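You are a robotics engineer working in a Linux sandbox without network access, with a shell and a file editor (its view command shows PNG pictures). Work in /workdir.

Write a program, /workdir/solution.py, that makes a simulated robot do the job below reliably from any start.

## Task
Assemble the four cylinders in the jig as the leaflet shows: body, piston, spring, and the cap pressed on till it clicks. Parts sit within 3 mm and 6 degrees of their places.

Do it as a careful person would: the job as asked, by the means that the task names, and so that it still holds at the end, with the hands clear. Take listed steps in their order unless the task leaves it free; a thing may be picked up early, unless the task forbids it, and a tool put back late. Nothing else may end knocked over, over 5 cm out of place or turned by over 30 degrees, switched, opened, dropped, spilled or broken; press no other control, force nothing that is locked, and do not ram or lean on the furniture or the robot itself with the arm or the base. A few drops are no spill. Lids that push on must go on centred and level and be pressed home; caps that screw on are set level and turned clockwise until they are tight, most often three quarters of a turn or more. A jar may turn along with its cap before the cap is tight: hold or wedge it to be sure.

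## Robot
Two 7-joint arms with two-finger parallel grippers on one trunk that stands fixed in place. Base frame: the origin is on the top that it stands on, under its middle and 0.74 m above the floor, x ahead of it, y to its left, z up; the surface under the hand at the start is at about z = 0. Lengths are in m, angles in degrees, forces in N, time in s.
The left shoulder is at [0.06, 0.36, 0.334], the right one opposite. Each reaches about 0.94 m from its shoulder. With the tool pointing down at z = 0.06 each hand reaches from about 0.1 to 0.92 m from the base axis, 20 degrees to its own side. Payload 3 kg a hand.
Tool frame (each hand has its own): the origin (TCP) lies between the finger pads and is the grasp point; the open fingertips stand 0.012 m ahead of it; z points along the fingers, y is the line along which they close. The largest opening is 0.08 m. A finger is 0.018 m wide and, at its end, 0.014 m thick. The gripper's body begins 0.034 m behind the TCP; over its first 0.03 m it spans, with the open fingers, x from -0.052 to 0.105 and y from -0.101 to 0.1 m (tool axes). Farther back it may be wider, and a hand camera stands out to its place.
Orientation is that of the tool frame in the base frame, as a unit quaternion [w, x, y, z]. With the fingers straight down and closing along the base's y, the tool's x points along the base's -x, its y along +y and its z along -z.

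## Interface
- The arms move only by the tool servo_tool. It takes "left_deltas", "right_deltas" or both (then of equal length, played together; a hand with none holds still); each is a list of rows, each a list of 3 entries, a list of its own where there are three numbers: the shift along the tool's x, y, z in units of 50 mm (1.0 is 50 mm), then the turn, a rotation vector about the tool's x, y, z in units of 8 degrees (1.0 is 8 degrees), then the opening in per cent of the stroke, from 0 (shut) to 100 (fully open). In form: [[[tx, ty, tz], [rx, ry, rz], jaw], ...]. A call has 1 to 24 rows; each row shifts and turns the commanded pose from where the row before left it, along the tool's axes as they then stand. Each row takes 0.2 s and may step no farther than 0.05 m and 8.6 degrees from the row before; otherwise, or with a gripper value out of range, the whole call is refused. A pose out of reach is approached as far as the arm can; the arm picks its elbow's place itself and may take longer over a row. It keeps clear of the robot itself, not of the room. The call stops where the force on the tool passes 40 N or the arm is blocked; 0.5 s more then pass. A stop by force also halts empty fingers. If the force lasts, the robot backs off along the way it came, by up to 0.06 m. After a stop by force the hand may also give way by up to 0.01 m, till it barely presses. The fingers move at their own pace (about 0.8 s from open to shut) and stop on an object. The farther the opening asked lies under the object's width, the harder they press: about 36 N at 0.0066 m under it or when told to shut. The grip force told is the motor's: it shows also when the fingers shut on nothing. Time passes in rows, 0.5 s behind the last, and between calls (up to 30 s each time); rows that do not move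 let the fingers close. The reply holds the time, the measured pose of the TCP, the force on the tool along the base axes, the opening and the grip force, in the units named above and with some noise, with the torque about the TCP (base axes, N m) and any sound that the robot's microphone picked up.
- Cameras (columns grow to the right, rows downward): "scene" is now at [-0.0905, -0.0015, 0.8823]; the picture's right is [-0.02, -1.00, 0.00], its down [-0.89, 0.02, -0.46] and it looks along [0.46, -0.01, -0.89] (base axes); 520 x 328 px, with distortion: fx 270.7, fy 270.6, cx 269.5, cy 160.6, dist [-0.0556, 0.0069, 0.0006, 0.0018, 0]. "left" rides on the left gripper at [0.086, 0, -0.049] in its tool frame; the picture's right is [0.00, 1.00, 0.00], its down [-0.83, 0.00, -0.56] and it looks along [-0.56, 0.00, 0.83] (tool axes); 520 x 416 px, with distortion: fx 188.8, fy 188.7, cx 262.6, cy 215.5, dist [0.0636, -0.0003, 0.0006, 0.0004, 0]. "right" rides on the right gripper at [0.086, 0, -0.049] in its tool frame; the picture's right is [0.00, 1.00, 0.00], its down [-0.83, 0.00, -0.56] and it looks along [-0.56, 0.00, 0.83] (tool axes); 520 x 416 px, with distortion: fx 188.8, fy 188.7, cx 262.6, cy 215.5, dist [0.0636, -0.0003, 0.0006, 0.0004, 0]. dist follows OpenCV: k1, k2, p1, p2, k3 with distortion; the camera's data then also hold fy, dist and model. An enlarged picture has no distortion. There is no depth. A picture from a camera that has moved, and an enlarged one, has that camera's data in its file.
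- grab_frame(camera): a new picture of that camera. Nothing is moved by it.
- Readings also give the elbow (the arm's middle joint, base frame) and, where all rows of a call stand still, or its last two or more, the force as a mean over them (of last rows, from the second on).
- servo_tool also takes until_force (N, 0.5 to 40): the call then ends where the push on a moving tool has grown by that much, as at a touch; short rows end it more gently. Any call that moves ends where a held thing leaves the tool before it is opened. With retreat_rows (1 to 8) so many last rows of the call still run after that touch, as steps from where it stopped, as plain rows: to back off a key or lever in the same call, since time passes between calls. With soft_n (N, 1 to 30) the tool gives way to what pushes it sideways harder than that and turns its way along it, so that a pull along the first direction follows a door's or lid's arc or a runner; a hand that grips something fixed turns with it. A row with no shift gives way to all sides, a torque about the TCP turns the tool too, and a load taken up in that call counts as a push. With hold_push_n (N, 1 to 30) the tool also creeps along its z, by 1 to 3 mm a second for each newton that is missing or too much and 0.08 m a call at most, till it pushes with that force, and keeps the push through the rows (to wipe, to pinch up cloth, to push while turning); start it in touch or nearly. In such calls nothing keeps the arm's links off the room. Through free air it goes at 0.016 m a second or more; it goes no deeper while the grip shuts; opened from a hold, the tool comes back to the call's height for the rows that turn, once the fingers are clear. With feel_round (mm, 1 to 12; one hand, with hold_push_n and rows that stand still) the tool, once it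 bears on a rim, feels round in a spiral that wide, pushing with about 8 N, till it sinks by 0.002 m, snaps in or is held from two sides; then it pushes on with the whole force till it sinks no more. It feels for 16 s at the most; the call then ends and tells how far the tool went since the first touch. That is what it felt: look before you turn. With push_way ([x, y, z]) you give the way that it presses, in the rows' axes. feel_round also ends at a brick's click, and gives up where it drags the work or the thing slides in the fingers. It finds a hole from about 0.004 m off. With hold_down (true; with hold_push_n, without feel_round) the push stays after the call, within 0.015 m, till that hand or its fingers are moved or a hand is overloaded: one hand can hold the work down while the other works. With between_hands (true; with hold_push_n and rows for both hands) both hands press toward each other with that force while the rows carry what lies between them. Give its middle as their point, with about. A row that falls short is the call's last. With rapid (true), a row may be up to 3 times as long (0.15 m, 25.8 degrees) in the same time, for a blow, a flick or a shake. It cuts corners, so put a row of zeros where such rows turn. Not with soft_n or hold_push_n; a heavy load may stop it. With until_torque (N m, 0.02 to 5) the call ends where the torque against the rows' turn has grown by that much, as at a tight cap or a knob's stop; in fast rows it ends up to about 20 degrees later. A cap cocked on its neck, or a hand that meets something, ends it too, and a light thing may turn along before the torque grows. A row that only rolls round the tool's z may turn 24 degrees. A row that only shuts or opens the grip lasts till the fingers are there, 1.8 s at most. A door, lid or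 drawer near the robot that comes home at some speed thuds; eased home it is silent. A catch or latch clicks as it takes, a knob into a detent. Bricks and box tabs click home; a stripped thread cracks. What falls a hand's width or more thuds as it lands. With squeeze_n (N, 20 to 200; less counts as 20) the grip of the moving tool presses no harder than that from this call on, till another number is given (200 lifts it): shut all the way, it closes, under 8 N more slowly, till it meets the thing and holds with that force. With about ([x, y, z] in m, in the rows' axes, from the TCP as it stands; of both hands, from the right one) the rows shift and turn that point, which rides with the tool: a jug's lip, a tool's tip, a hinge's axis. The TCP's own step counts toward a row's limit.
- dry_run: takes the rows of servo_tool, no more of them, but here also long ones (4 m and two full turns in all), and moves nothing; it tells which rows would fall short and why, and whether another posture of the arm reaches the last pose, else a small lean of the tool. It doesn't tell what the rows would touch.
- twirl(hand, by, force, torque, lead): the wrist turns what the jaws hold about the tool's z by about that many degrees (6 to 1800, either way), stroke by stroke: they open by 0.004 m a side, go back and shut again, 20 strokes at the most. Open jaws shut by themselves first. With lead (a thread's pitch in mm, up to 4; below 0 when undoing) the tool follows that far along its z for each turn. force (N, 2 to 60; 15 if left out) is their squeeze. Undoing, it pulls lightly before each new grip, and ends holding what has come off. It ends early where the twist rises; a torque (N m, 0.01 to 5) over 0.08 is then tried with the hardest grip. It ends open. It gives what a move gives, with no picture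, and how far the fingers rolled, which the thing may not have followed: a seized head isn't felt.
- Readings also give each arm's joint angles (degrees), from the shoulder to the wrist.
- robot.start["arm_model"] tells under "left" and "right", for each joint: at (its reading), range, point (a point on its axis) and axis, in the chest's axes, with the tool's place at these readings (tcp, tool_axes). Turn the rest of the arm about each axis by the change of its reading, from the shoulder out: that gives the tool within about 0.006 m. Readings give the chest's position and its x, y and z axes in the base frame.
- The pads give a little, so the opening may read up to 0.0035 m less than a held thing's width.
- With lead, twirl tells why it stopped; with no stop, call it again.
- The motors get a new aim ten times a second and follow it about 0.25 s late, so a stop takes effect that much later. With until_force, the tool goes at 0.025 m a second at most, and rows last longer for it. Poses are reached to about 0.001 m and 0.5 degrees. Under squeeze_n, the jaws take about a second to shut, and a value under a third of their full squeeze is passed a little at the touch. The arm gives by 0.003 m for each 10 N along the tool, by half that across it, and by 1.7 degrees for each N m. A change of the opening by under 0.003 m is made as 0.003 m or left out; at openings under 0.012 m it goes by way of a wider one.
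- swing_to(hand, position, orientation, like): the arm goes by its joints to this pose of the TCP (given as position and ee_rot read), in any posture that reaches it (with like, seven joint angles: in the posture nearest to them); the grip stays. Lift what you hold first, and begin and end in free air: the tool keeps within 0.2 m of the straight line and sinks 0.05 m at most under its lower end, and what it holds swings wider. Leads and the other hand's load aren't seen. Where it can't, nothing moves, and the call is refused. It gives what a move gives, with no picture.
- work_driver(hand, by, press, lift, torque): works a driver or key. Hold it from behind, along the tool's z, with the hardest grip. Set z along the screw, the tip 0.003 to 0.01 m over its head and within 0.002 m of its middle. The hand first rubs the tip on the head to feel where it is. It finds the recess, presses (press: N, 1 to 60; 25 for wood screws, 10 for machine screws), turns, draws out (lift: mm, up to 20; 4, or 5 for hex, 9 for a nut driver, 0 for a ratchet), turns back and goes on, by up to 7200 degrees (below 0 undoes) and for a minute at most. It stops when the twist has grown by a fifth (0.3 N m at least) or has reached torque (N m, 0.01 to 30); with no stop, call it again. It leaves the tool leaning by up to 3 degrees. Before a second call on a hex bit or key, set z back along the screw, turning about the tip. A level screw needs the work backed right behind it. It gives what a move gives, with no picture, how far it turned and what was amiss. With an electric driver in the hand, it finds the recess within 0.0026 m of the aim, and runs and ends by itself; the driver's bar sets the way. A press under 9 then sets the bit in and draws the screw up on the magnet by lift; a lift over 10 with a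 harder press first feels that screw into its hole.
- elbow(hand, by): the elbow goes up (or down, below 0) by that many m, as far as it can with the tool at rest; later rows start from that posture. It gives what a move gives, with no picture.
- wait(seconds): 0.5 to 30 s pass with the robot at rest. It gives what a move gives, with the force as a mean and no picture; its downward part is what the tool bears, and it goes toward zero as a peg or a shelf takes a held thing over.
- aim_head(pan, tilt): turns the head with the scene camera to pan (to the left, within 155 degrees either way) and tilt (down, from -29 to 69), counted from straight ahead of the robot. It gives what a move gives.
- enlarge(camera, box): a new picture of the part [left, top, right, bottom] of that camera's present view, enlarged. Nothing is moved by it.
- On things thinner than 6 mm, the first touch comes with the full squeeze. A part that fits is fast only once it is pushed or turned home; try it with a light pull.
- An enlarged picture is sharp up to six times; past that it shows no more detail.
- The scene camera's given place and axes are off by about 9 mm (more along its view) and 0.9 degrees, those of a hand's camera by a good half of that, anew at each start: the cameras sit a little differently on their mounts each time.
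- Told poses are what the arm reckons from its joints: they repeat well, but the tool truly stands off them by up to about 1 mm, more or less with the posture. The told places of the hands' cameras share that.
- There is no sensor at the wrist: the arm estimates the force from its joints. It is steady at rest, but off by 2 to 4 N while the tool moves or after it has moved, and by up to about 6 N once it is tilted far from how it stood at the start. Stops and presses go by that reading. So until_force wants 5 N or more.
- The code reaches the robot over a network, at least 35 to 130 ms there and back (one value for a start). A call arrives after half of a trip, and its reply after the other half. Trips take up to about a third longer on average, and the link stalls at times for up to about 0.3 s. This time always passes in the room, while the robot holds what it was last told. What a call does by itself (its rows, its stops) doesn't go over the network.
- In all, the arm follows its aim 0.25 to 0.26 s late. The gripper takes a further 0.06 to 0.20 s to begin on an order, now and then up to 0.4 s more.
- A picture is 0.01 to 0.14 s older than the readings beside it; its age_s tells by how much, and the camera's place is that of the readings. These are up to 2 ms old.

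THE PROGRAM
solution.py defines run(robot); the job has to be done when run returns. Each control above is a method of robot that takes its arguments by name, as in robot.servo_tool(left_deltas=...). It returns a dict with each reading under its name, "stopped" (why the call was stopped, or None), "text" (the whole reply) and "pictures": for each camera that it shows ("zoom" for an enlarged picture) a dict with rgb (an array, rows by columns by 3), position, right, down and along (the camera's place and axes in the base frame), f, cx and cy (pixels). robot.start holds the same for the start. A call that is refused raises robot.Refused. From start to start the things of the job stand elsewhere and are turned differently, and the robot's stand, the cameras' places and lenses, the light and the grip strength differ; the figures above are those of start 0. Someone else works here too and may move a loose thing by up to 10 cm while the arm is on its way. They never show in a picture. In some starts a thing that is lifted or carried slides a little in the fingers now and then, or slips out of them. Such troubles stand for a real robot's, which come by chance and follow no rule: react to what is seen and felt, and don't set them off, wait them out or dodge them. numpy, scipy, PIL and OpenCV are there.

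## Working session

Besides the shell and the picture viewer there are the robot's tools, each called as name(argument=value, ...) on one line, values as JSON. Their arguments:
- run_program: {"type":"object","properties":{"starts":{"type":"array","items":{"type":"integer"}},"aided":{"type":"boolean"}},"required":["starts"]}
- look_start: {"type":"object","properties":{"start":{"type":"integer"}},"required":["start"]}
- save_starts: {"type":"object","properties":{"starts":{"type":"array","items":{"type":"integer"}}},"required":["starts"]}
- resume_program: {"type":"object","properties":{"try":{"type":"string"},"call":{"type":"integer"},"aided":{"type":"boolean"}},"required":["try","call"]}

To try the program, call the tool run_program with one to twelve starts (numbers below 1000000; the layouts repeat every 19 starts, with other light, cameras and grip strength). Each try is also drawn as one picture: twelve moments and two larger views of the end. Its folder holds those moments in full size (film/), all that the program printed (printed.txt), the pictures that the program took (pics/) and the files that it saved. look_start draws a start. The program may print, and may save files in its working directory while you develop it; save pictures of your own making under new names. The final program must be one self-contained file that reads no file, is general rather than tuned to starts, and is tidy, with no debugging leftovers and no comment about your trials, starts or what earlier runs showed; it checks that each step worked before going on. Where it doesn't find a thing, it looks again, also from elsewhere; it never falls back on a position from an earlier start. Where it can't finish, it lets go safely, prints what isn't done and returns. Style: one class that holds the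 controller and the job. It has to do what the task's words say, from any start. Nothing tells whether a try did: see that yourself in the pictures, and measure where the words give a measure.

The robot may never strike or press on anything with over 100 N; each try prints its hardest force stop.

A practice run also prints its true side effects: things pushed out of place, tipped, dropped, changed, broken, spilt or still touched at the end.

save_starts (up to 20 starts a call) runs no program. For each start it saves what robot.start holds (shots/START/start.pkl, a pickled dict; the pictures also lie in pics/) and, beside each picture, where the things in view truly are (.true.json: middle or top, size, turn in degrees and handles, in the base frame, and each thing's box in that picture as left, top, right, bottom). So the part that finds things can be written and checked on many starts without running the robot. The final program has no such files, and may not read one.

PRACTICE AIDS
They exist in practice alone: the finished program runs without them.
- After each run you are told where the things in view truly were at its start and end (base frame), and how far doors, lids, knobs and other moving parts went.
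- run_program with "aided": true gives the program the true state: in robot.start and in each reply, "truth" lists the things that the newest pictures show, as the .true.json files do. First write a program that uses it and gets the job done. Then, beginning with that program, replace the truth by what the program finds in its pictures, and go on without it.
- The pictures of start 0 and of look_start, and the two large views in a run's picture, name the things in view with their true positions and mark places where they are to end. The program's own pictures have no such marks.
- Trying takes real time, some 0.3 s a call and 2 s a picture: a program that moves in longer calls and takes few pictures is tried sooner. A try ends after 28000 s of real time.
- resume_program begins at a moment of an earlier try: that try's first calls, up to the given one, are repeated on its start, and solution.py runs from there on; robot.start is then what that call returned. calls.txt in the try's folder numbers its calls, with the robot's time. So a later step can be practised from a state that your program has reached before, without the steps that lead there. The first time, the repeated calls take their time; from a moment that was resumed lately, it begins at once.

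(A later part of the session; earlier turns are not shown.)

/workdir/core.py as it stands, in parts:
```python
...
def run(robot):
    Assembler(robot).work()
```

run_program(starts=[320,321,322,323,324,325,326,327,328,329,330,331])

```text
start 320: the program ran to its end; ended at 827 s after 506 calls; force stops 0; side effects: none; picture: runs/054_start320/film.png
truly, at the start (base frame, m): black cylinder body middle [0.378, 0.233, 0.041], turned -92.0 degrees; small silver piston middle [0.39, -0.166, 0.024], turned -89.0 degrees; return spring middle [0.576, 0.326, 0.007], turned 121.0 degrees; red cylinder body middle [0.404, 0.365, 0.017], turned -92.0 degrees; large black piston middle [0.27, -0.168, 0.024], turned -89.0 degrees; return spring middle [0.486, 0.034, 0.007], turned -40.0 degrees; silver cylinder body middle [0.261, 0.37, 0.017], turned -92.0 degrees; large black piston middle [0.45, -0.165, 0.024], turned -89.0 degrees; return spring middle [0.377, 0.106, 0.007], turned 100.0 degrees; black cylinder body middle [0.333, 0.368, 0.017], turned -92.0 degrees; small silver piston middle [0.33, -0.167, 0.024], turned -89.0 degrees; blue end cap middle [0.284, -0.309, 0.01], turned -102.0 degrees; blue end cap middle [0.35, -0.323, 0.01], turned -102.0 degrees; blue end cap middle [0.417, -0.337, 0.01], turned -102.0 degrees; blue end cap middle [0.483, -0.352, 0.01], turned -102.0 degrees; leaflet middle [0.642, -0.03, 0.133], turned -90.0 degrees
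truly, at the end (base frame, m): black cylinder body middle [0.298, 0.132, 0.027], turned -60.0 degrees; small silver piston middle [0.298, -0.072, 0.037], turned -89.0 degrees; return spring middle [0.298, -0.072, 0.029], turned 63.0 degrees; red cylinder body middle [0.298, 0.063, 0.027], turned -47.0 degrees; return spring middle [0.297, -0.004, 0.029], turned -24.0 degrees; silver cylinder body middle [0.298, -0.005, 0.027], turned -60.0 degrees; return spring middle [0.3, 0.132, 0.029], turned 87.0 degrees; black cylinder body middle [0.298, -0.072, 0.027], turned 45.0 degrees; return spring middle [0.3, 0.064, 0.029], turned -46.0 degrees; blue end cap middle [0.299, 0.132, 0.043], turned -162.0 degrees; blue end cap middle [0.298, 0.063, 0.043], turned -87.0 degrees; blue end cap middle [0.298, -0.005, 0.043], turned -27.0 degrees; blue end cap middle [0.298, -0.072, 0.043], turned -87.0 degrees

start 321: the program ran to its end; ended at 1055 s after 706 calls; force stops 0; side effects: none; picture: runs/054_start321/film.png
truly, at the start (base frame, m): black cylinder body middle [0.377, 0.178, 0.041], turned -95.0 degrees; small silver piston middle [0.372, -0.211, 0.024], turned -76.0 degrees; red cylinder body middle [0.394, 0.329, 0.017], turned -84.0 degrees; large black piston middle [0.255, -0.239, 0.024], turned -76.0 degrees; return spring middle [0.343, 0.042, 0.007], turned 179.0 degrees; silver cylinder body middle [0.251, 0.315, 0.017], turned -84.0 degrees; large black piston middle [0.43, -0.197, 0.024], turned -76.0 degrees; return spring middle [0.484, 0.092, 0.007], turned 16.0 degrees; black cylinder body middle [0.323, 0.322, 0.017], turned -84.0 degrees; small silver piston middle [0.313, -0.225, 0.024], turned -76.0 degrees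; blue end cap middle [0.349, -0.402, 0.01], turned -80.0 degrees; blue end cap middle [0.416, -0.391, 0.01], turned -80.0 degrees; blue end cap middle [0.483, -0.38, 0.01], turned -80.0 degrees; blue end cap middle [0.551, -0.368, 0.01], turned -80.0 degrees; leaflet middle [0.642, -0.078, 0.133], turned -91.0 degrees; spring holder middle [0.413, -0.02, 0.009], turned -90.0 degrees
truly, at the end (base frame, m): black cylinder body middle [0.298, 0.082, 0.027], turned -108.0 degrees; small silver piston middle [0.299, 0.082, 0.037], turned -31.0 degrees; return spring middle [0.298, 0.015, 0.029], turned 143.0 degrees; red cylinder body middle [0.297, 0.014, 0.027], turned -159.0 degrees; return spring middle [0.298, 0.082, 0.029], turned -118.0 degrees; silver cylinder body middle [0.298, -0.054, 0.027], turned -55.0 degrees; black cylinder body middle [0.298, -0.122, 0.027], turned -84.0 degrees; small silver piston middle [0.298, -0.122, 0.037], turned -91.0 degrees; return spring middle [0.298, -0.124, 0.029], turned 16.0 degrees; blue end cap middle [0.298, 0.082, 0.043], turned -35.0 degrees; blue end cap middle [0.297, 0.015, 0.043], turned 24.0 degrees; blue end cap middle [0.299, -0.053, 0.043], turned 9.0 degrees; blue end cap middle [0.298, -0.122, 0.043], turned 55.0 degrees

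start 322: the program ran to its end; ended at 866 s after 526 calls; force stops 0; side effects: none; picture: runs/054_start322/film.png
truly, at the start (base frame, m): black cylinder body middle [0.368, 0.18, 0.041], turned -90.0 degrees; small silver piston middle [0.352, -0.233, 0.024], turned -99.0 degrees; return spring middle [0.502, 0.07, 0.007], turned -101.0 degrees; red cylinder body middle [0.433, 0.293, 0.017], turned -85.0 degrees; large black piston middle [0.233, -0.215, 0.024], turned -99.0 degrees; return spring middle [0.373, 0.257, 0.01], turned -168.0 degrees; silver cylinder body middle [0.29, 0.282, 0.017], turned -85.0 degrees; large black piston middle [0.411, -0.242, 0.024], turned -99.0 degrees; black cylinder body middle [0.362, 0.287, 0.017], turned -85.0 degrees; small silver piston middle [0.292, -0.224, 0.024], turned -99.0 degrees; return spring middle [0.35, -0.124, 0.007], turned -132.0 degrees; blue end cap middle [0.334, -0.387, 0.01], turned -83.0 degrees; blue end cap middle [0.401, -0.379, 0.01], turned -83.0 degrees; blue end cap middle [0.469, -0.371, 0.01], turned -83.0 degrees; blue end cap middle [0.537, -0.363, 0.01], turned -83.0 degrees; leaflet middle [0.642, -0.08, 0.133], turned -90.0 degrees
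truly, at the end (base frame, m): black cylinder body middle [0.298, 0.081, 0.027], turned -90.0 degrees; small silver piston middle [0.297, -0.123, 0.037], turned -99.0 degrees; return spring middle [0.298, -0.053, 0.029], turned -97.0 degrees; red cylinder body middle [0.299, 0.014, 0.027], turned -57.0 degrees; return spring middle [0.297, -0.123, 0.029], turned 155.0 degrees; silver cylinder body middle [0.299, -0.054, 0.027], turned -55.0 degrees; large black piston middle [0.299, -0.054, 0.037], turned -129.0 degrees; return spring middle [0.298, 0.081, 0.029], turned 75.0 degrees; black cylinder body middle [0.297, -0.122, 0.027], turned 154.0 degrees; return spring middle [0.299, 0.015, 0.029], turned -177.0 degrees; blue end cap middle [0.298, 0.081, 0.043], turned -173.0 degrees; blue end cap middle [0.299, 0.014, 0.043], turned -176.0 degrees; blue end cap middle [0.299, -0.055, 0.043], turned -99.0 degrees; blue end cap middle [0.298, -0.122, 0.043], turned 37.0 degrees

start 323: the program ran to its end; ended at 978 s after 571 calls; force stops 0; side effects: none; picture: runs/054_start323/film.png
truly, at the start (base frame, m): black cylinder body middle [0.368, 0.18, 0.041], turned -90.0 degrees; small silver piston middle [0.397, -0.223, 0.024], turned -91.0 degrees; red cylinder body middle [0.431, 0.343, 0.017], turned -89.0 degrees; large black piston middle [0.277, -0.22, 0.024], turned -91.0 degrees; return spring middle [0.521, -0.101, 0.007], turned -16.0 degrees; silver cylinder body middle [0.287, 0.341, 0.017], turned -89.0 degrees; large black piston middle [0.457, -0.225, 0.024], turned -91.0 degrees; black cylinder body middle [0.359, 0.342, 0.017], turned -89.0 degrees; small silver piston middle [0.337, -0.222, 0.024], turned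 -91.0 degrees; return spring middle [0.512, 0.03, 0.007], turned 144.0 degrees; blue end cap middle [0.219, -0.415, 0.01], turned -87.0 degrees; blue end cap middle [0.287, -0.412, 0.01], turned -87.0 degrees; blue end cap middle [0.355, -0.408, 0.01], turned -87.0 degrees; blue end cap middle [0.423, -0.405, 0.01], turned -87.0 degrees; leaflet middle [0.652, -0.111, 0.133], turned -90.0 degrees; pressure gauge middle [0.473, 0.437, 0.027], turned -90.0 degrees
truly, at the end (base frame, m): black cylinder body middle [0.298, 0.082, 0.027], turned -136.0 degrees; small silver piston middle [0.298, -0.122, 0.037], turned -91.0 degrees; return spring middle [0.297, -0.122, 0.029], turned -22.0 degrees; red cylinder body middle [0.298, 0.014, 0.027], turned -135.0 degrees; return spring middle [0.297, -0.054, 0.029], turned 155.0 degrees; silver cylinder body middle [0.298, -0.053, 0.027], turned 89.0 degrees; large black piston middle [0.298, -0.053, 0.037], turned -136.0 degrees; return spring middle [0.297, 0.082, 0.029], turned -126.0 degrees; black cylinder body middle [0.298, -0.122, 0.027], turned 91.0 degrees; return spring middle [0.297, 0.015, 0.029], turned 20.0 degrees; blue end cap middle [0.298, -0.053, 0.042], turned -117.0 degrees; blue end cap middle [0.298, 0.014, 0.043], turned 79.0 degrees; blue end cap middle [0.298, 0.082, 0.043], turned 107.0 degrees; blue end cap middle [0.298, -0.122, 0.043], turned -106.0 degrees

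start 324: the program ran to its end; ended at 844 s after 545 calls; force stops 0; side effects: none; picture: runs/054_start324/film.png
truly, at the start (base frame, m): black cylinder body middle [0.368, 0.28, 0.041], turned -90.0 degrees; small silver piston middle [0.357, -0.155, 0.024], turned -89.0 degrees; red cylinder body middle [0.533, 0.422, 0.017], turned -74.0 degrees; large black piston middle [0.237, -0.157, 0.024], turned -89.0 degrees; return spring middle [0.515, 0.033, 0.007], turned 80.0 degrees; silver cylinder body middle [0.394, 0.381, 0.017], turned -74.0 degrees; large black piston middle [0.417, -0.154, 0.024], turned -89.0 degrees; black cylinder body middle [0.464, 0.402, 0.017], turned -74.0 degrees; small silver piston middle [0.297, -0.156, 0.024], turned -89.0 degrees; blue end cap middle [0.183, -0.272, 0.01], turned -92.0 degrees; blue end cap middle [0.251, -0.275, 0.01], turned -92.0 degrees; blue end cap middle [0.319, -0.278, 0.01], turned -92.0 degrees; blue end cap middle [0.387, -0.281, 0.01], turned -92.0 degrees; leaflet middle [0.649, 0.011, 0.133], turned -89.0 degrees; pressure gauge middle [0.473, 0.537, 0.027], turned -90.0 degrees; long grey tray middle [0.464, 0.402, 0.005], turned -74.0 degrees
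truly, at the end (base frame, m): black cylinder body middle [0.298, 0.182, 0.027], turned -75.0 degrees; small silver piston middle [0.299, -0.022, 0.037], turned -89.0 degrees; red cylinder body middle [0.298, 0.114, 0.027], turned -134.0 degrees; return spring middle [0.297, 0.113, 0.029], turned -116.0 degrees; silver cylinder body middle [0.298, 0.046, 0.027], turned -131.0 degrees; black cylinder body middle [0.299, -0.022, 0.027], turned -104.0 degrees; blue end cap middle [0.298, -0.022, 0.043], turned -47.0 degrees; blue end cap middle [0.298, 0.182, 0.043], turned -47.0 degrees; blue end cap middle [0.297, 0.114, 0.043], turned -32.0 degrees; blue end cap middle [0.298, 0.046, 0.043], turned -62.0 degrees

start 325: the program ran to its end; ended at 932 s after 565 calls; force stops 0; side effects: none; picture: runs/054_start325/film.png
truly, at the start (base frame, m): black cylinder body middle [0.368, -0.02, 0.041], turned -90.0 degrees; small silver piston middle [0.428, -0.44, 0.024], turned -89.0 degrees; red cylinder body middle [0.405, 0.116, 0.017], turned -91.0 degrees; large black piston middle [0.308, -0.442, 0.024], turned -89.0 degrees; silver cylinder body middle [0.261, 0.118, 0.017], turned -91.0 degrees; large black piston middle [0.488, -0.44, 0.024], turned -89.0 degrees; return spring middle [0.483, -0.168, 0.007], turned 33.0 degrees; black cylinder body middle [0.333, 0.117, 0.017], turned -91.0 degrees; small silver piston middle [0.368, -0.441, 0.024], turned -89.0 degrees; return spring middle [0.507, -0.661, 0.007], turned 70.0 degrees; blue end cap middle [0.299, -0.569, 0.01], turned -98.0 degrees; blue end cap middle [0.366, -0.578, 0.01], turned -98.0 degrees; blue end cap middle [0.434, -0.587, 0.01], turned -98.0 degrees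; leaflet middle [0.648, -0.296, 0.133], turned -91.0 degrees; long green tray middle [0.398, -0.441, 0.005], turned -89.0 degrees; pressure gauge middle [0.473, 0.237, 0.027], turned -90.0 degrees
truly, at the end (base frame, m): black cylinder body middle [0.298, -0.119, 0.027], turned -102.0 degrees; small silver piston middle [0.298, -0.323, 0.037], turned -60.0 degrees; return spring middle [0.299, -0.322, 0.029], turned -98.0 degrees; red cylinder body middle [0.298, -0.186, 0.027], turned -122.0 degrees; return spring middle [0.299, -0.119, 0.029], turned -146.0 degrees; silver cylinder body middle [0.298, -0.254, 0.027], turned -106.0 degrees; return spring middle [0.296, -0.186, 0.029], turned 18.0 degrees; black cylinder body middle [0.298, -0.322, 0.027], turned -47.0 degrees; blue end cap middle [0.298, -0.119, 0.042], turned -7.0 degrees; blue end cap middle [0.297, -0.186, 0.043], turned -22.0 degrees; blue end cap middle [0.298, -0.255, 0.043], turned -38.0 degrees; blue end cap middle [0.299, -0.322, 0.043], turned -67.0 degrees

start 326: the program ran to its end; ended at 845 s after 510 calls; force stops 0; side effects: none; picture: runs/054_start326/film.png
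truly, at the start (base frame, m): black cylinder body middle [0.368, 0.18, 0.041], turned -90.0 degrees; small silver piston middle [0.318, -0.262, 0.024], turned -98.0 degrees; return spring middle [0.49, 0.386, 0.007], turned -73.0 degrees; red cylinder body middle [0.406, 0.308, 0.017], turned -96.0 degrees; large black piston middle [0.2, -0.244, 0.024], turned -98.0 degrees; silver cylinder body middle [0.262, 0.323, 0.017], turned -96.0 degrees; large black piston middle [0.378, -0.27, 0.024], turned -98.0 degrees; return spring middle [0.464, -0.088, 0.007], turned -82.0 degrees; black cylinder body middle [0.334, 0.315, 0.017], turned -96.0 degrees; small silver piston middle [0.259, -0.253, 0.024], turned -98.0 degrees; blue end cap middle [0.272, -0.403, 0.01], turned -93.0 degrees; blue end cap middle [0.34, -0.407, 0.01], turned -93.0 degrees; blue end cap middle [0.408, -0.411, 0.01], turned -93.0 degrees; blue end cap middle [0.476, -0.415, 0.01], turned -93.0 degrees; leaflet middle [0.642, -0.08, 0.133], turned -90.0 degrees; pressure gauge middle [0.473, 0.437, 0.027], turned -90.0 degrees
truly, at the end (base frame, m): black cylinder body middle [0.298, 0.082, 0.027], turned -72.0 degrees; small silver piston middle [0.298, -0.121, 0.037], turned -79.0 degrees; return spring middle [0.298, -0.121, 0.029], turned -162.0 degrees; red cylinder body middle [0.298, 0.014, 0.027], turned -127.0 degrees; silver cylinder body middle [0.298, -0.054, 0.027], turned -59.0 degrees; return spring middle [0.299, -0.056, 0.029], turned -130.0 degrees; black cylinder body middle [0.298, -0.121, 0.027], turned -72.0 degrees; return spring middle [0.298, 0.083, 0.029], turned -7.0 degrees; blue end cap middle [0.299, 0.082, 0.043], turned -138.0 degrees; blue end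 cap middle [0.298, 0.014, 0.043], turned 163.0 degrees; blue end cap middle [0.298, -0.054, 0.042], turned -78.0 degrees; blue end cap middle [0.298, -0.121, 0.042], turned -17.0 degrees

start 327: the program ran to its end; ended at 803 s after 500 calls; force stops 0; side effects: none; picture: runs/054_start327/film.png
truly, at the start (base frame, m): black cylinder body middle [0.368, 0.23, 0.041], turned -90.0 degrees; small silver piston middle [0.346, -0.186, 0.024], turned -85.0 degrees; red cylinder body middle [0.361, 0.339, 0.017], turned -108.0 degrees; large black piston middle [0.227, -0.196, 0.024], turned -85.0 degrees; return spring middle [0.506, 0.133, 0.007], turned 158.0 degrees; silver cylinder body middle [0.224, 0.382, 0.017], turned -108.0 degrees; large black piston middle [0.406, -0.181, 0.024], turned -85.0 degrees; black cylinder body middle [0.292, 0.36, 0.017], turned -108.0 degrees; small silver piston middle [0.287, -0.191, 0.024], turned -85.0 degrees; blue end cap middle [0.285, -0.318, 0.01], turned -101.0 degrees; blue end cap middle [0.352, -0.331, 0.01], turned -101.0 degrees; blue end cap middle [0.419, -0.344, 0.01], turned -101.0 degrees; blue end cap middle [0.485, -0.357, 0.01], turned -101.0 degrees; leaflet middle [0.647, -0.027, 0.133], turned -91.0 degrees; pressure gauge middle [0.473, 0.487, 0.027], turned -90.0 degrees; solenoid coil middle [0.365, 0.502, 0.017], turned -90.0 degrees
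truly, at the end (base frame, m): black cylinder body middle [0.298, 0.131, 0.027], turned -70.0 degrees; return spring middle [0.3, 0.064, 0.029], turned 10.0 degrees; red cylinder body middle [0.299, 0.064, 0.027], turned -120.0 degrees; return spring middle [0.299, -0.004, 0.029], turned 158.0 degrees; silver cylinder body middle [0.299, -0.004, 0.027], turned -75.0 degrees; return spring middle [0.298, 0.131, 0.029], turned 175.0 degrees; black cylinder body middle [0.298, -0.072, 0.027], turned -76.0 degrees; small silver piston middle [0.298, -0.073, 0.037], turned -71.0 degrees; return spring middle [0.299, -0.072, 0.029], turned -95.0 degrees; blue end cap middle [0.298, 0.132, 0.043], turned -161.0 degrees; blue end cap middle [0.299, 0.064, 0.043], turned -26.0 degrees; blue end cap middle [0.299, -0.004, 0.042], turned -71.0 degrees; blue end cap middle [0.298, -0.072, 0.043], turned -101.0 degrees

start 328: the program ran to its end; ended at 882 s after 538 calls; force stops 0; side effects: none; picture: runs/054_start328/film.png
truly, at the start (base frame, m): black cylinder body middle [0.388, 0.181, 0.043], turned 93.0 degrees; small silver piston middle [0.404, -0.262, 0.024], turned -90.0 degrees; red cylinder body middle [0.469, 0.305, 0.017], turned -80.0 degrees; large black piston middle [0.284, -0.261, 0.024], turned -90.0 degrees; return spring middle [0.484, -0.006, 0.007], turned 131.0 degrees; silver cylinder body middle [0.327, 0.28, 0.017], turned -80.0 degrees; large black piston middle [0.464, -0.262, 0.024], turned -90.0 degrees; return spring middle [0.575, -0.365, 0.007], turned 88.0 degrees; black cylinder body middle [0.398, 0.292, 0.017], turned -80.0 degrees; small silver piston middle [0.344, -0.261, 0.024], turned -90.0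 degrees; blue end cap middle [0.316, -0.39, 0.01], turned -89.0 degrees; blue end cap middle [0.384, -0.389, 0.01], turned -89.0 degrees; blue end cap middle [0.452, -0.387, 0.01], turned -89.0 degrees; blue end cap middle [0.52, -0.386, 0.01], turned -89.0 degrees; leaflet middle [0.642, -0.08, 0.133], turned -90.0 degrees; pressure gauge middle [0.473, 0.437, 0.027], turned -90.0 degrees
truly, at the end (base frame, m): black cylinder body middle [0.298, 0.082, 0.027], turned 108.0 degrees; small silver piston middle [0.299, -0.121, 0.037], turned -59.0 degrees; return spring middle [0.296, 0.081, 0.029], turned 138.0 degrees; red cylinder body middle [0.298, 0.014, 0.027], turned -155.0 degrees; return spring middle [0.3, 0.014, 0.029], turned 115.0 degrees; silver cylinder body middle [0.298, -0.055, 0.027], turned -125.0 degrees; large black piston middle [0.299, -0.055, 0.037], turned -149.0 degrees; return spring middle [0.299, -0.12, 0.029], turned -127.0 degrees; black cylinder body middle [0.298, -0.121, 0.027], turned -48.0 degrees; blue end cap middle [0.298, 0.081, 0.043], turned -149.0 degrees; blue end cap middle [0.299, 0.014, 0.043], turned -180.0 degrees; blue end cap middle [0.298, -0.054, 0.043], turned -28.0 degrees; blue end cap middle [0.298, -0.121, 0.042], turned -14.0 degrees

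start 329: the program ran to its end; ended at 847 s after 515 calls; force stops 0; side effects: none; picture: runs/054_start329/film.png
truly, at the start (base frame, m): black cylinder body middle [0.375, 0.281, 0.041], turned -85.0 degrees; small silver piston middle [0.339, -0.136, 0.024], turned -80.0 degrees; red cylinder body middle [0.444, 0.42, 0.017], turned -68.0 degrees; large black piston middle [0.221, -0.157, 0.024], turned -80.0 degrees; return spring middle [0.515, 0.184, 0.007], turned -172.0 degrees; silver cylinder body middle [0.31, 0.366, 0.017], turned -68.0 degrees; large black piston middle [0.398, -0.126, 0.024], turned -80.0 degrees; return spring middle [0.467, -0.059, 0.007], turned -96.0 degrees; black cylinder body middle [0.377, 0.393, 0.017], turned -68.0 degrees; small silver piston middle [0.28, -0.147, 0.024], turned -80.0 degrees; blue end cap middle [0.232, -0.309, 0.01], turned -81.0 degrees; blue end cap middle [0.299, -0.298, 0.01], turned -81.0 degrees; blue end cap middle [0.366, -0.287, 0.01], turned -81.0 degrees; blue end cap middle [0.434, -0.276, 0.01], turned -81.0 degrees; pressure gauge middle [0.473, 0.537, 0.027], turned -90.0 degrees; green air coupling middle [0.473, 0.593, 0.027], turned -90.0 degrees
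truly, at the end (base frame, m): black cylinder body middle [0.298, 0.182, 0.027], turned -70.0 degrees; return spring middle [0.299, -0.023, 0.029], turned -155.0 degrees; red cylinder body middle [0.298, 0.114, 0.027], turned -128.0 degrees; return spring middle [0.299, 0.113, 0.029], turned 118.0 degrees; silver cylinder body middle [0.298, 0.046, 0.027], turned -39.0 degrees; return spring middle [0.298, 0.046, 0.029], turned -65.0 degrees; black cylinder body middle [0.298, -0.022, 0.027], turned -38.0 degrees; small silver piston middle [0.299, -0.022, 0.037], turned -51.0 degrees; return spring middle [0.298, 0.183, 0.029], turned 48.0 degrees; blue end cap middle [0.299, -0.022, 0.043], turned -112.0 degrees; blue end cap middle [0.298, 0.114, 0.043], turned -111.0 degrees; blue end cap middle [0.298, 0.182, 0.042], turned 108.0 degrees; blue end cap middle [0.298, 0.047, 0.043], turned -20.0 degrees

start 330: the program ran to its end; ended at 815 s after 504 calls; force stops 0; side effects: none; picture: runs/054_start330/film.png
truly, at the start (base frame, m): black cylinder body middle [0.368, 0.18, 0.041], turned -90.0 degrees; small silver piston middle [0.33, -0.215, 0.024], turned -84.0 degrees; red cylinder body middle [0.458, 0.328, 0.017], turned -90.0 degrees; large black piston middle [0.211, -0.227, 0.024], turned -84.0 degrees; return spring middle [0.536, 0.281, 0.007], turned -65.0 degrees; silver cylinder body middle [0.314, 0.327, 0.017], turned -90.0 degrees; large black piston middle [0.39, -0.209, 0.024], turned -84.0 degrees; black cylinder body middle [0.386, 0.327, 0.017], turned -90.0 degrees; small silver piston middle [0.271, -0.221, 0.024], turned -84.0 degrees; return spring middle [0.364, -0.427, 0.007], turned -163.0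 degrees; blue end cap middle [0.289, -0.359, 0.01], turned -91.0 degrees; blue end cap middle [0.357, -0.36, 0.01], turned -91.0 degrees; blue end cap middle [0.424, -0.362, 0.01], turned -91.0 degrees; blue end cap middle [0.492, -0.363, 0.01], turned -91.0 degrees; pressure gauge middle [0.473, 0.437, 0.027], turned -90.0 degrees; leaflet middle [0.634, -0.082, 0.133], turned -89.0 degrees
truly, at the end (base frame, m): black cylinder body middle [0.298, 0.082, 0.027], turned -90.0 degrees; return spring middle [0.296, 0.013, 0.029], turned 162.0 degrees; red cylinder body middle [0.297, 0.014, 0.027], turned -137.0 degrees; return spring middle [0.297, -0.123, 0.029], turned -79.0 degrees; silver cylinder body middle [0.298, -0.054, 0.027], turned 76.0 degrees; large black piston middle [0.297, 0.014, 0.037], turned -72.0 degrees; return spring middle [0.298, 0.083, 0.029], turned -50.0 degrees; black cylinder body middle [0.297, -0.122, 0.027], turned 105.0 degrees; small silver piston middle [0.297, -0.122, 0.037], turned -86.0 degrees; blue end cap middle [0.299, 0.082, 0.043], turned -136.0 degrees; blue end cap middle [0.297, 0.014, 0.043], turned -1.0 degrees; blue end cap middle [0.298, -0.054, 0.043], turned -77.0 degrees; blue end cap middle [0.298, -0.122, 0.043], turned -76.0 degrees

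start 331: the program ran to its end; ended at 819 s after 516 calls; force stops 0; side effects: none; picture: runs/054_start331/film.png
truly, at the start (base frame, m): black cylinder body middle [0.368, 0.23, 0.041], turned -90.0 degrees; small silver piston middle [0.426, -0.205, 0.024], turned -94.0 degrees; red cylinder body middle [0.431, 0.362, 0.017], turned -95.0 degrees; large black piston middle [0.307, -0.196, 0.024], turned -94.0 degrees; return spring middle [0.486, 0.268, 0.011], turned 65.0 degrees; silver cylinder body middle [0.287, 0.375, 0.017], turned -95.0 degrees; large black piston middle [0.486, -0.21, 0.024], turned -94.0 degrees; return spring middle [0.418, 0.146, 0.007], turned -122.0 degrees; black cylinder body middle [0.359, 0.369, 0.017], turned -95.0 degrees; small silver piston middle [0.367, -0.201, 0.024], turned -94.0 degrees; blue end cap middle [0.271, -0.335, 0.01], turned -101.0 degrees; blue end cap middle [0.338, -0.348, 0.01], turned -101.0 degrees; blue end cap middle [0.405, -0.361, 0.01], turned -101.0 degrees; blue end cap middle [0.471, -0.374, 0.01], turned -101.0 degrees; leaflet middle [0.642, -0.03, 0.133], turned -90.0 degrees; pressure gauge middle [0.473, 0.487, 0.027], turned -90.0 degrees
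truly, at the end (base frame, m): black cylinder body middle [0.298, 0.133, 0.027], turned -90.0 degrees; small silver piston middle [0.299, -0.073, 0.037], turned -109.0 degrees; return spring middle [0.298, 0.062, 0.029], turned -42.0 degrees; red cylinder body middle [0.298, 0.063, 0.027], turned -112.0 degrees; silver cylinder body middle [0.298, -0.005, 0.027], turned -63.0 degrees; return spring middle [0.298, 0.133, 0.029], turned -102.0 degrees; black cylinder body middle [0.298, -0.073, 0.027], turned -124.0 degrees; return spring middle [0.299, -0.074, 0.029], turned 98.0 degrees; blue end cap middle [0.298, 0.133, 0.042], turned -131.0 degrees; blue end cap middle [0.298, 0.063, 0.042], turned -161.0 degrees; blue end cap middle [0.298, -0.005, 0.042], turned -87.0 degrees; blue end cap middle [0.299, -0.073, 0.043], turned -116.0 degrees
```

```bash
cd /workdir; wc -c runs/054_*/printed.txt | tail -13; cat seq.py; python3 seq.py 54 $(seq 320 331) | cut -c1-400; cat chk.py; python3 chk.py 54 320 321 322 323 324 325; cp o.png o1.png; python3 chk.py 54 326 327 328 329 330 331; cp o.png o2.png
```

```text
0 runs/054_start320/printed.txt
0 runs/054_start321/printed.txt
0 runs/054_start322/printed.txt
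0 runs/054_start323/printed.txt
0 runs/054_start324/printed.txt
0 runs/054_start325/printed.txt
0 runs/054_start326/printed.txt
0 runs/054_start327/printed.txt
0 runs/054_start328/printed.txt
0 runs/054_start329/printed.txt
0 runs/054_start330/printed.txt
0 runs/054_start331/printed.txt
0 total
import sys,json,cv2,numpy as np,os
from pm import pics
run=sys.argv[1]
for start in sys.argv[2:]:
    P=pics(run,start)
    last=max(i for i,(n,t,f) in enumerate(P) if 'zoom' not in f)
    first=[i for i,(n,t,f) in enumerate(P) if 'zoom' not in f and n<140][-1]
    out=[]
    for n,t,f in P[first+1:]:
        j=json.load(open(f[:-3]+'json')); h,w=cv2.imread(f).shape[:2]
        p=np.array(j['position']); d=np.array(j['along'])+np.array(j['right'])*(w/2-j['cx'])/j['f']+np.array(j['down'])*(h/2-j['cy'])/j['f']
        hit=p+d*(0.025-p[2])/d[2]; down=-d[2]/np.linalg.norm(d)
        onjig=abs(hit[0]-0.298)<0.03
        k='T' if p[2]>0.3 else ('s' if onjig else 'M') if down>0.93 else 'l'
        out.append((f' {n}' if k in 'MT' else '')+k)
    print(start,len(out),''.join(out))
320 68  122Msll 140Msll 158Msll 177Msllssll 223Msll 241Msll 259Msll 279Msll 299Msll 317Msll 340Msllsslls 402Mslls 442Mslls 473Mslls
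321 165  121Msll 139Msll 157Msllssll 193Msll 211M 222T 224Mlll 235T 237Mlll 248T 251T 254T 257T 260T 263T 266T 269T 272T 278T 281T 284T 287T 290T 294T 298T 301T 304T 307T 310T 313T 316Tslllslllslllslll 354Msll 373T 374T 376M 377M 379T 380T 382Ml 385T 386T 388T 389T 393T 394T 396T 397T 399Ml 402T 403T 405Ml 408T 409T 413Ml 416Ml 419T 420T 422T 423T 425T 426T 428M 429M 431T 432T 434Ml 437Ml 440Ml 44
322 71  120Msll 140Msllssll 176Msllssll 221Msll 245Msll 263Msll 283Msls 303Msll 323Msss 341M 358T 360M 362Msls 382Mslls 422Mslls 454Mslls 491Mslls
323 79  120Msll 139M 153T 155Mlll 163Msllssll 208Msll 228Msllll 259Msll 277Msll 295Msll 317Msll 339Msll 359Msll 381M 402T 404M 406Msll 430Msllssslls 506Mslss 538Mslls
324 74  125Msll 146Msll 165Msll 183Msllssll 222Msll 240Msll 258Msll 276Msll 294Msll 316M 339T 341M 343Msll 361M 384T 386M 388Msll 406Msssssslls 470Mslls 505Mslls
325 76  121Msll 143Msll 161Msll 179Msll 199Msllssll 241Msls 259Msls 279Msll 300Msll 321Msll 339M 356T 358M 362M 381T 383M 385M 387M 389Msll 414Msllssslls 491Mslls 529Mslss
326 68  120Msll 140Msll 160Msll 178Msll 201Msll 223Msll 242Msll 262Msll 282Msls 302Msll 332Msll 350Msll 371Mslls 404Mslls 438Mslls 476Mslls
327 68  118Msll 138Msll 160Msssssll 196Msll 214Msll 236Msllssll 279Msll 303Msls 325Msss 343Msllsslls 400Mslls 435Mslls 468Mslls
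328 74  117Msll 137Msllssll 175Msll 193Msllssll 235Msll 253Msll 273Msls 291Msll 309M 328T 330M 332Msll 351M 373T 375M 377Msllsslls 435Mslls 469Mslls 502Mslls
329 68  126Msll 149Msllssll 189Msllssll 225Msll 247Msllssll 287Msll 307Msss 327Msllssll 367Msllssslls 445Mslls 481Ms 493Mss
330 68  116Msll 136Msllssll 176Msllssls 214Msll 237Msllssll 275Msll 298Msll 320Msll 342Msllsslls 405Mslls 436Mslls 470Mslls
331 71  118Msll 138Msllssll 179Msll 205Msllssll 246Msll 264Msll 282Msll 300Msll 318Ms 330Ms 340M 357T 359M 361Msll 379Msllssslls 454Mslls 485Mslls
import sys,json,cv2,numpy as np
from pm import pics
run=sys.argv[1]; rows=[]
for start in sys.argv[2:]:
    P=pics(run,start); keep=[]
    # close views straight down on the jig's row, from the end: two for each cap (before it is set, before it is pressed)
    for n,t,f in P[::-1]:
        j=json.load(open(f[:-3]+'json')); im=cv2.imread(f)
        p=np.array(j['position']); a=np.array(j['along'])
        h,w=im.shape[:2]
        d=a+np.array(j['right'])*(w/2-j['cx'])/j['f']+np.array(j['down'])*(h/2-j['cy'])/j['f']
        hit=p+d*(0.035-p[2])/d[2]
        if abs(hit[0]-0.298)<0.015 and p[2]>0.165:
            c=im[h//2-h//6:h//2+h//6,w//2-w//6:w//2+w//6].reshape(-1,3).astype(float)
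            b,g,r=np.median(c,0)
            if not b>1.6*r and all(abs(hit[1]-k[0])>0.03 for k in keep): keep.append((hit[1],n,im))
        if len(keep)==4: break
    ims=[]
    for y,n,im in sorted(keep,key=lambda k:-k[0]):
        h,w=im.shape[:2]; s=min(h,w)*3//8
        c=cv2.resize(im[h//2-s:h//2+s,w//2-s:w//2+s],(160,160),interpolation=cv2.INTER_AREA)
        cv2.putText(c,f"{start} #{n}",(2,12),0,0.42,(0,255,255),1); ims.append(c)
    while len(ims)<4: ims.append(np.zeros((160,160,3),np.uint8))
    rows.append(np.hstack(ims))
if len(rows)%2: rows.append(rows[0]*0)
cv2.imwrite('o.png',np.vstack([np.hstack(rows[i:i+2]) for i in range(0,len(rows),2)]))
```

View /workdir/o1.png

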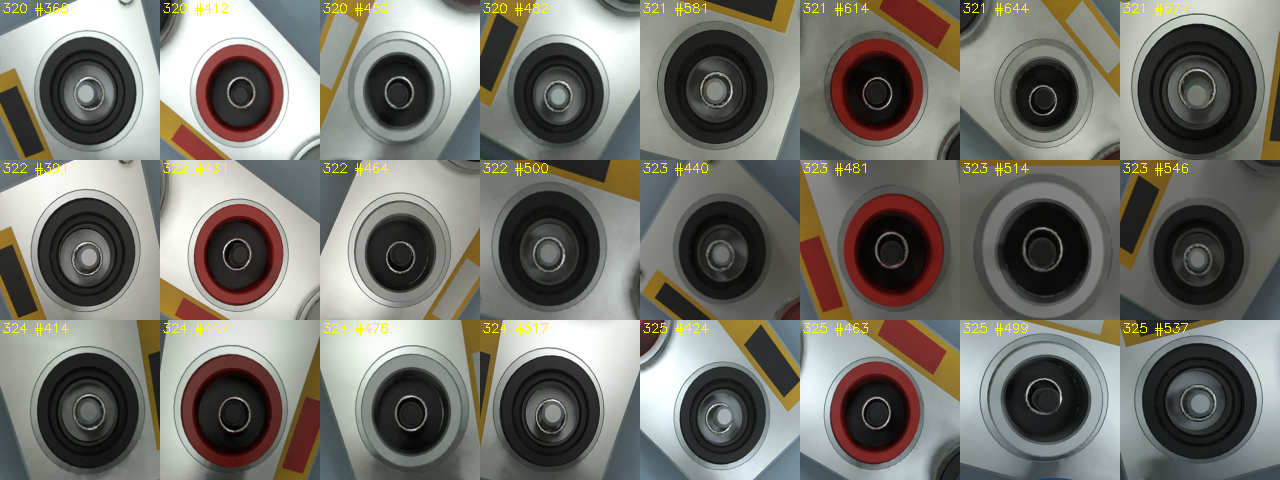

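View /workdir/o2.png

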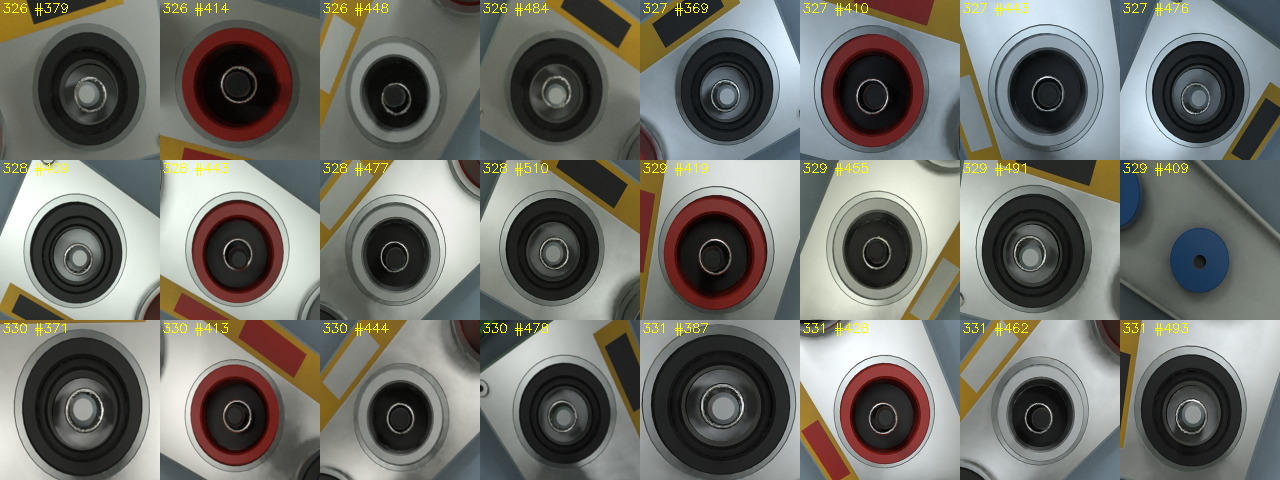

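```bash
cd /workdir; python3 seq.py 54 321; python3 pm.py 54 321 190 250 5; cp o.png o1.png; python3 pm.py 54 321 316 376 6; cp o.png o2.png
```

```text
321 165  121Msll 139Msll 157Msllssll 193Msll 211M 222T 224Mlll 235T 237Mlll 248T 251T 254T 257T 260T 263T 266T 269T 272T 278T 281T 284T 287T 290T 294T 298T 301T 304T 307T 310T 313T 316Tslllslllslllslll 354Msll 373T 374T 376M 377M 379T 380T 382Ml 385T 386T 388T 389T 393T 394T 396T 397T 399Ml 402T 403T 405Ml 408T 409T 413Ml 416Ml 419T 420T 422T 423T 425T 426T 428M 429M 431T 432T 434Ml 437Ml 440Ml 443Ml 446T 447T 451Msllssll 493Msll 513Msls 531Msls 553Msll 573Mslls 606Mslls 636Mslls 669Mslls
```

View /workdir/o1.png

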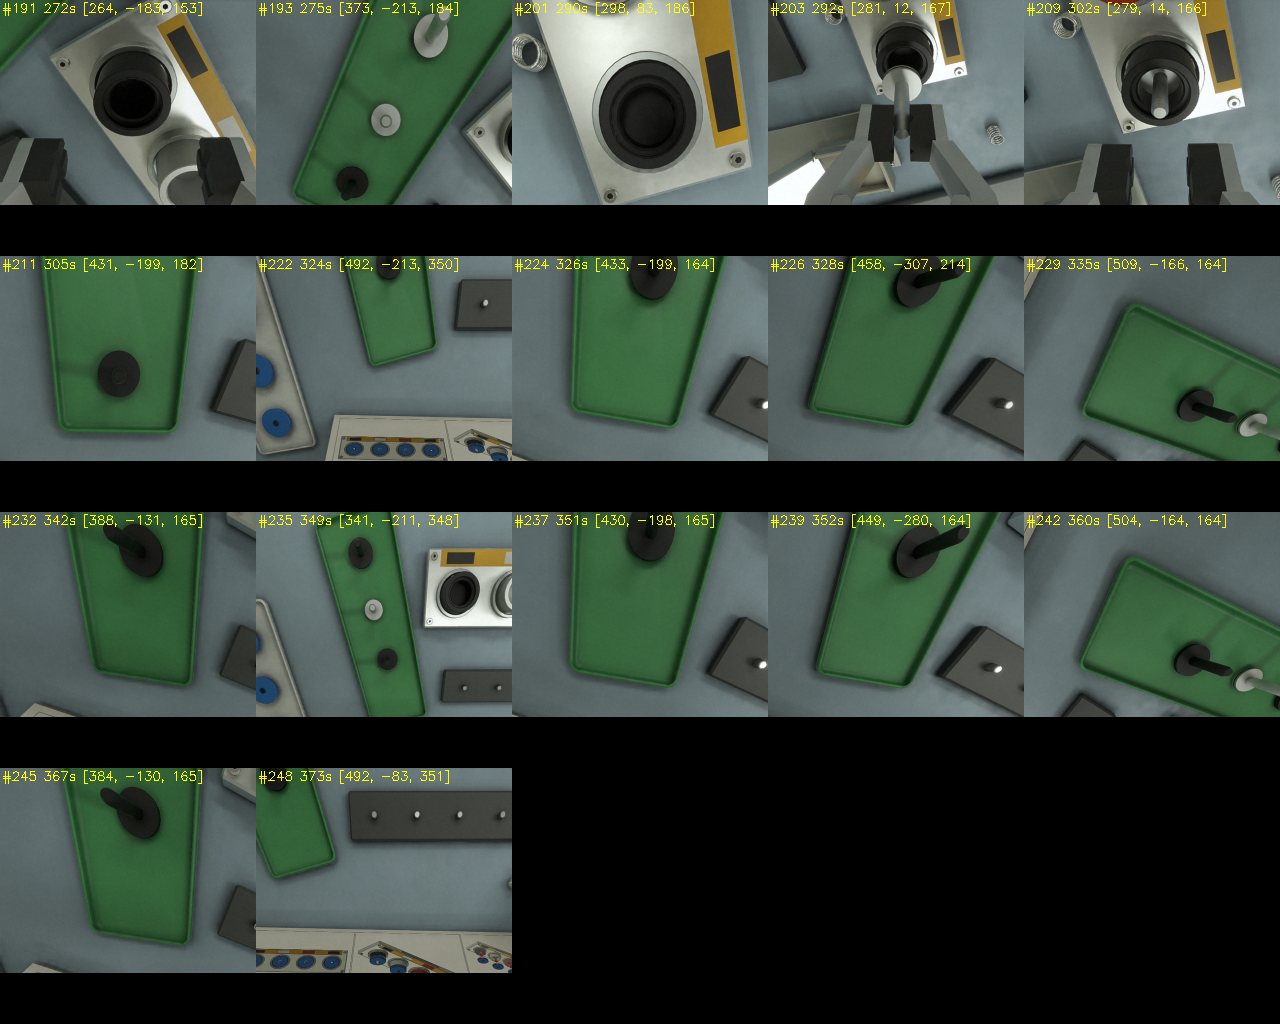

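View /workdir/o2.png

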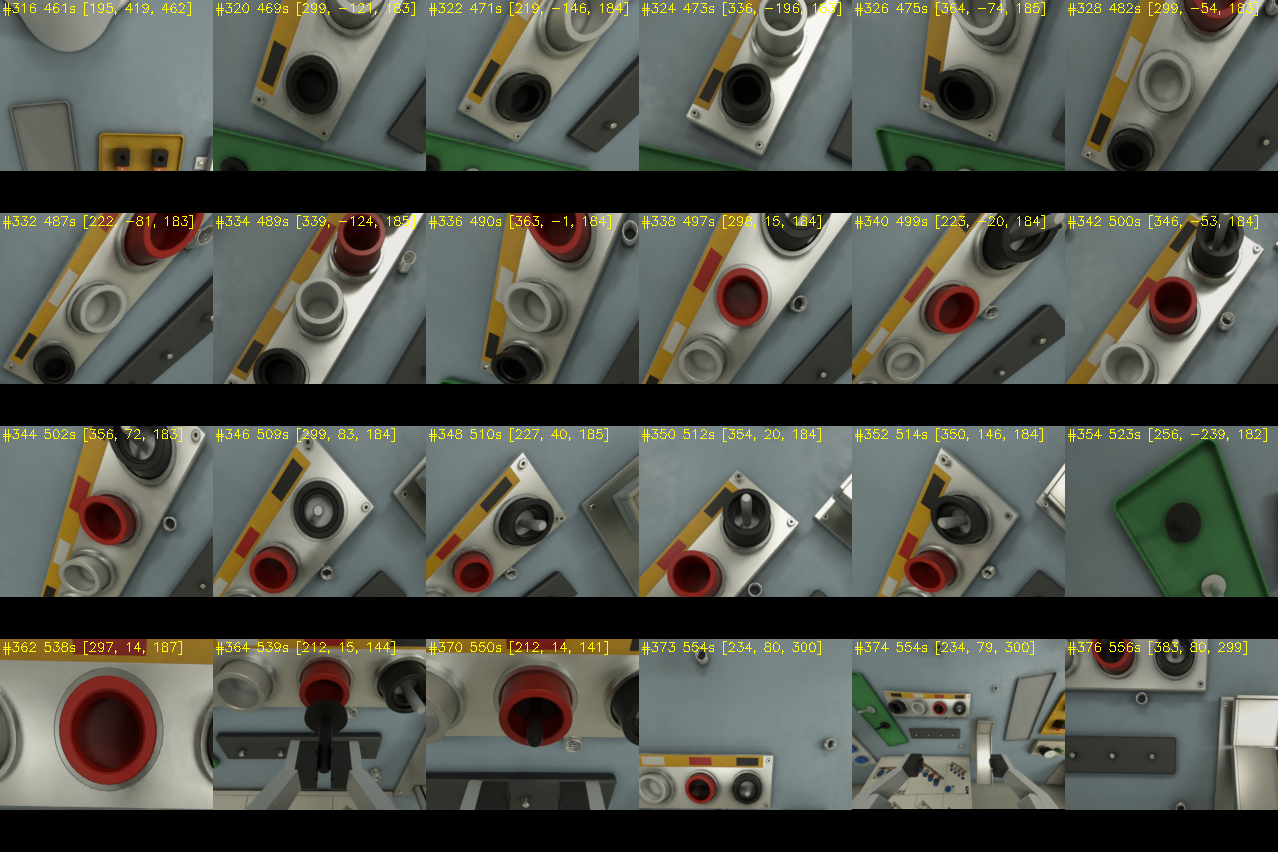

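```bash
cd /workdir; python3 - <<'E'
import subprocess,cv2,numpy as np
rows=[]
for s,a,b in [(323,139,163),(323,381,416),(322,341,372),(324,316,353),(324,361,398),(325,339,364),(325,381,400),(328,309,342),(328,351,387),(331,340,371)]:
    subprocess.run(['python3','pm.py','54',str(s),str(a),str(b),'7']); im=cv2.imread('o.png')[:150]
    cv2.putText(im,str(s),(2,140),0,0.6,(0,0,255),2); rows.append(im)
cv2.imwrite('o.png',np.vstack(rows))
E
```

```text
(no output)
```

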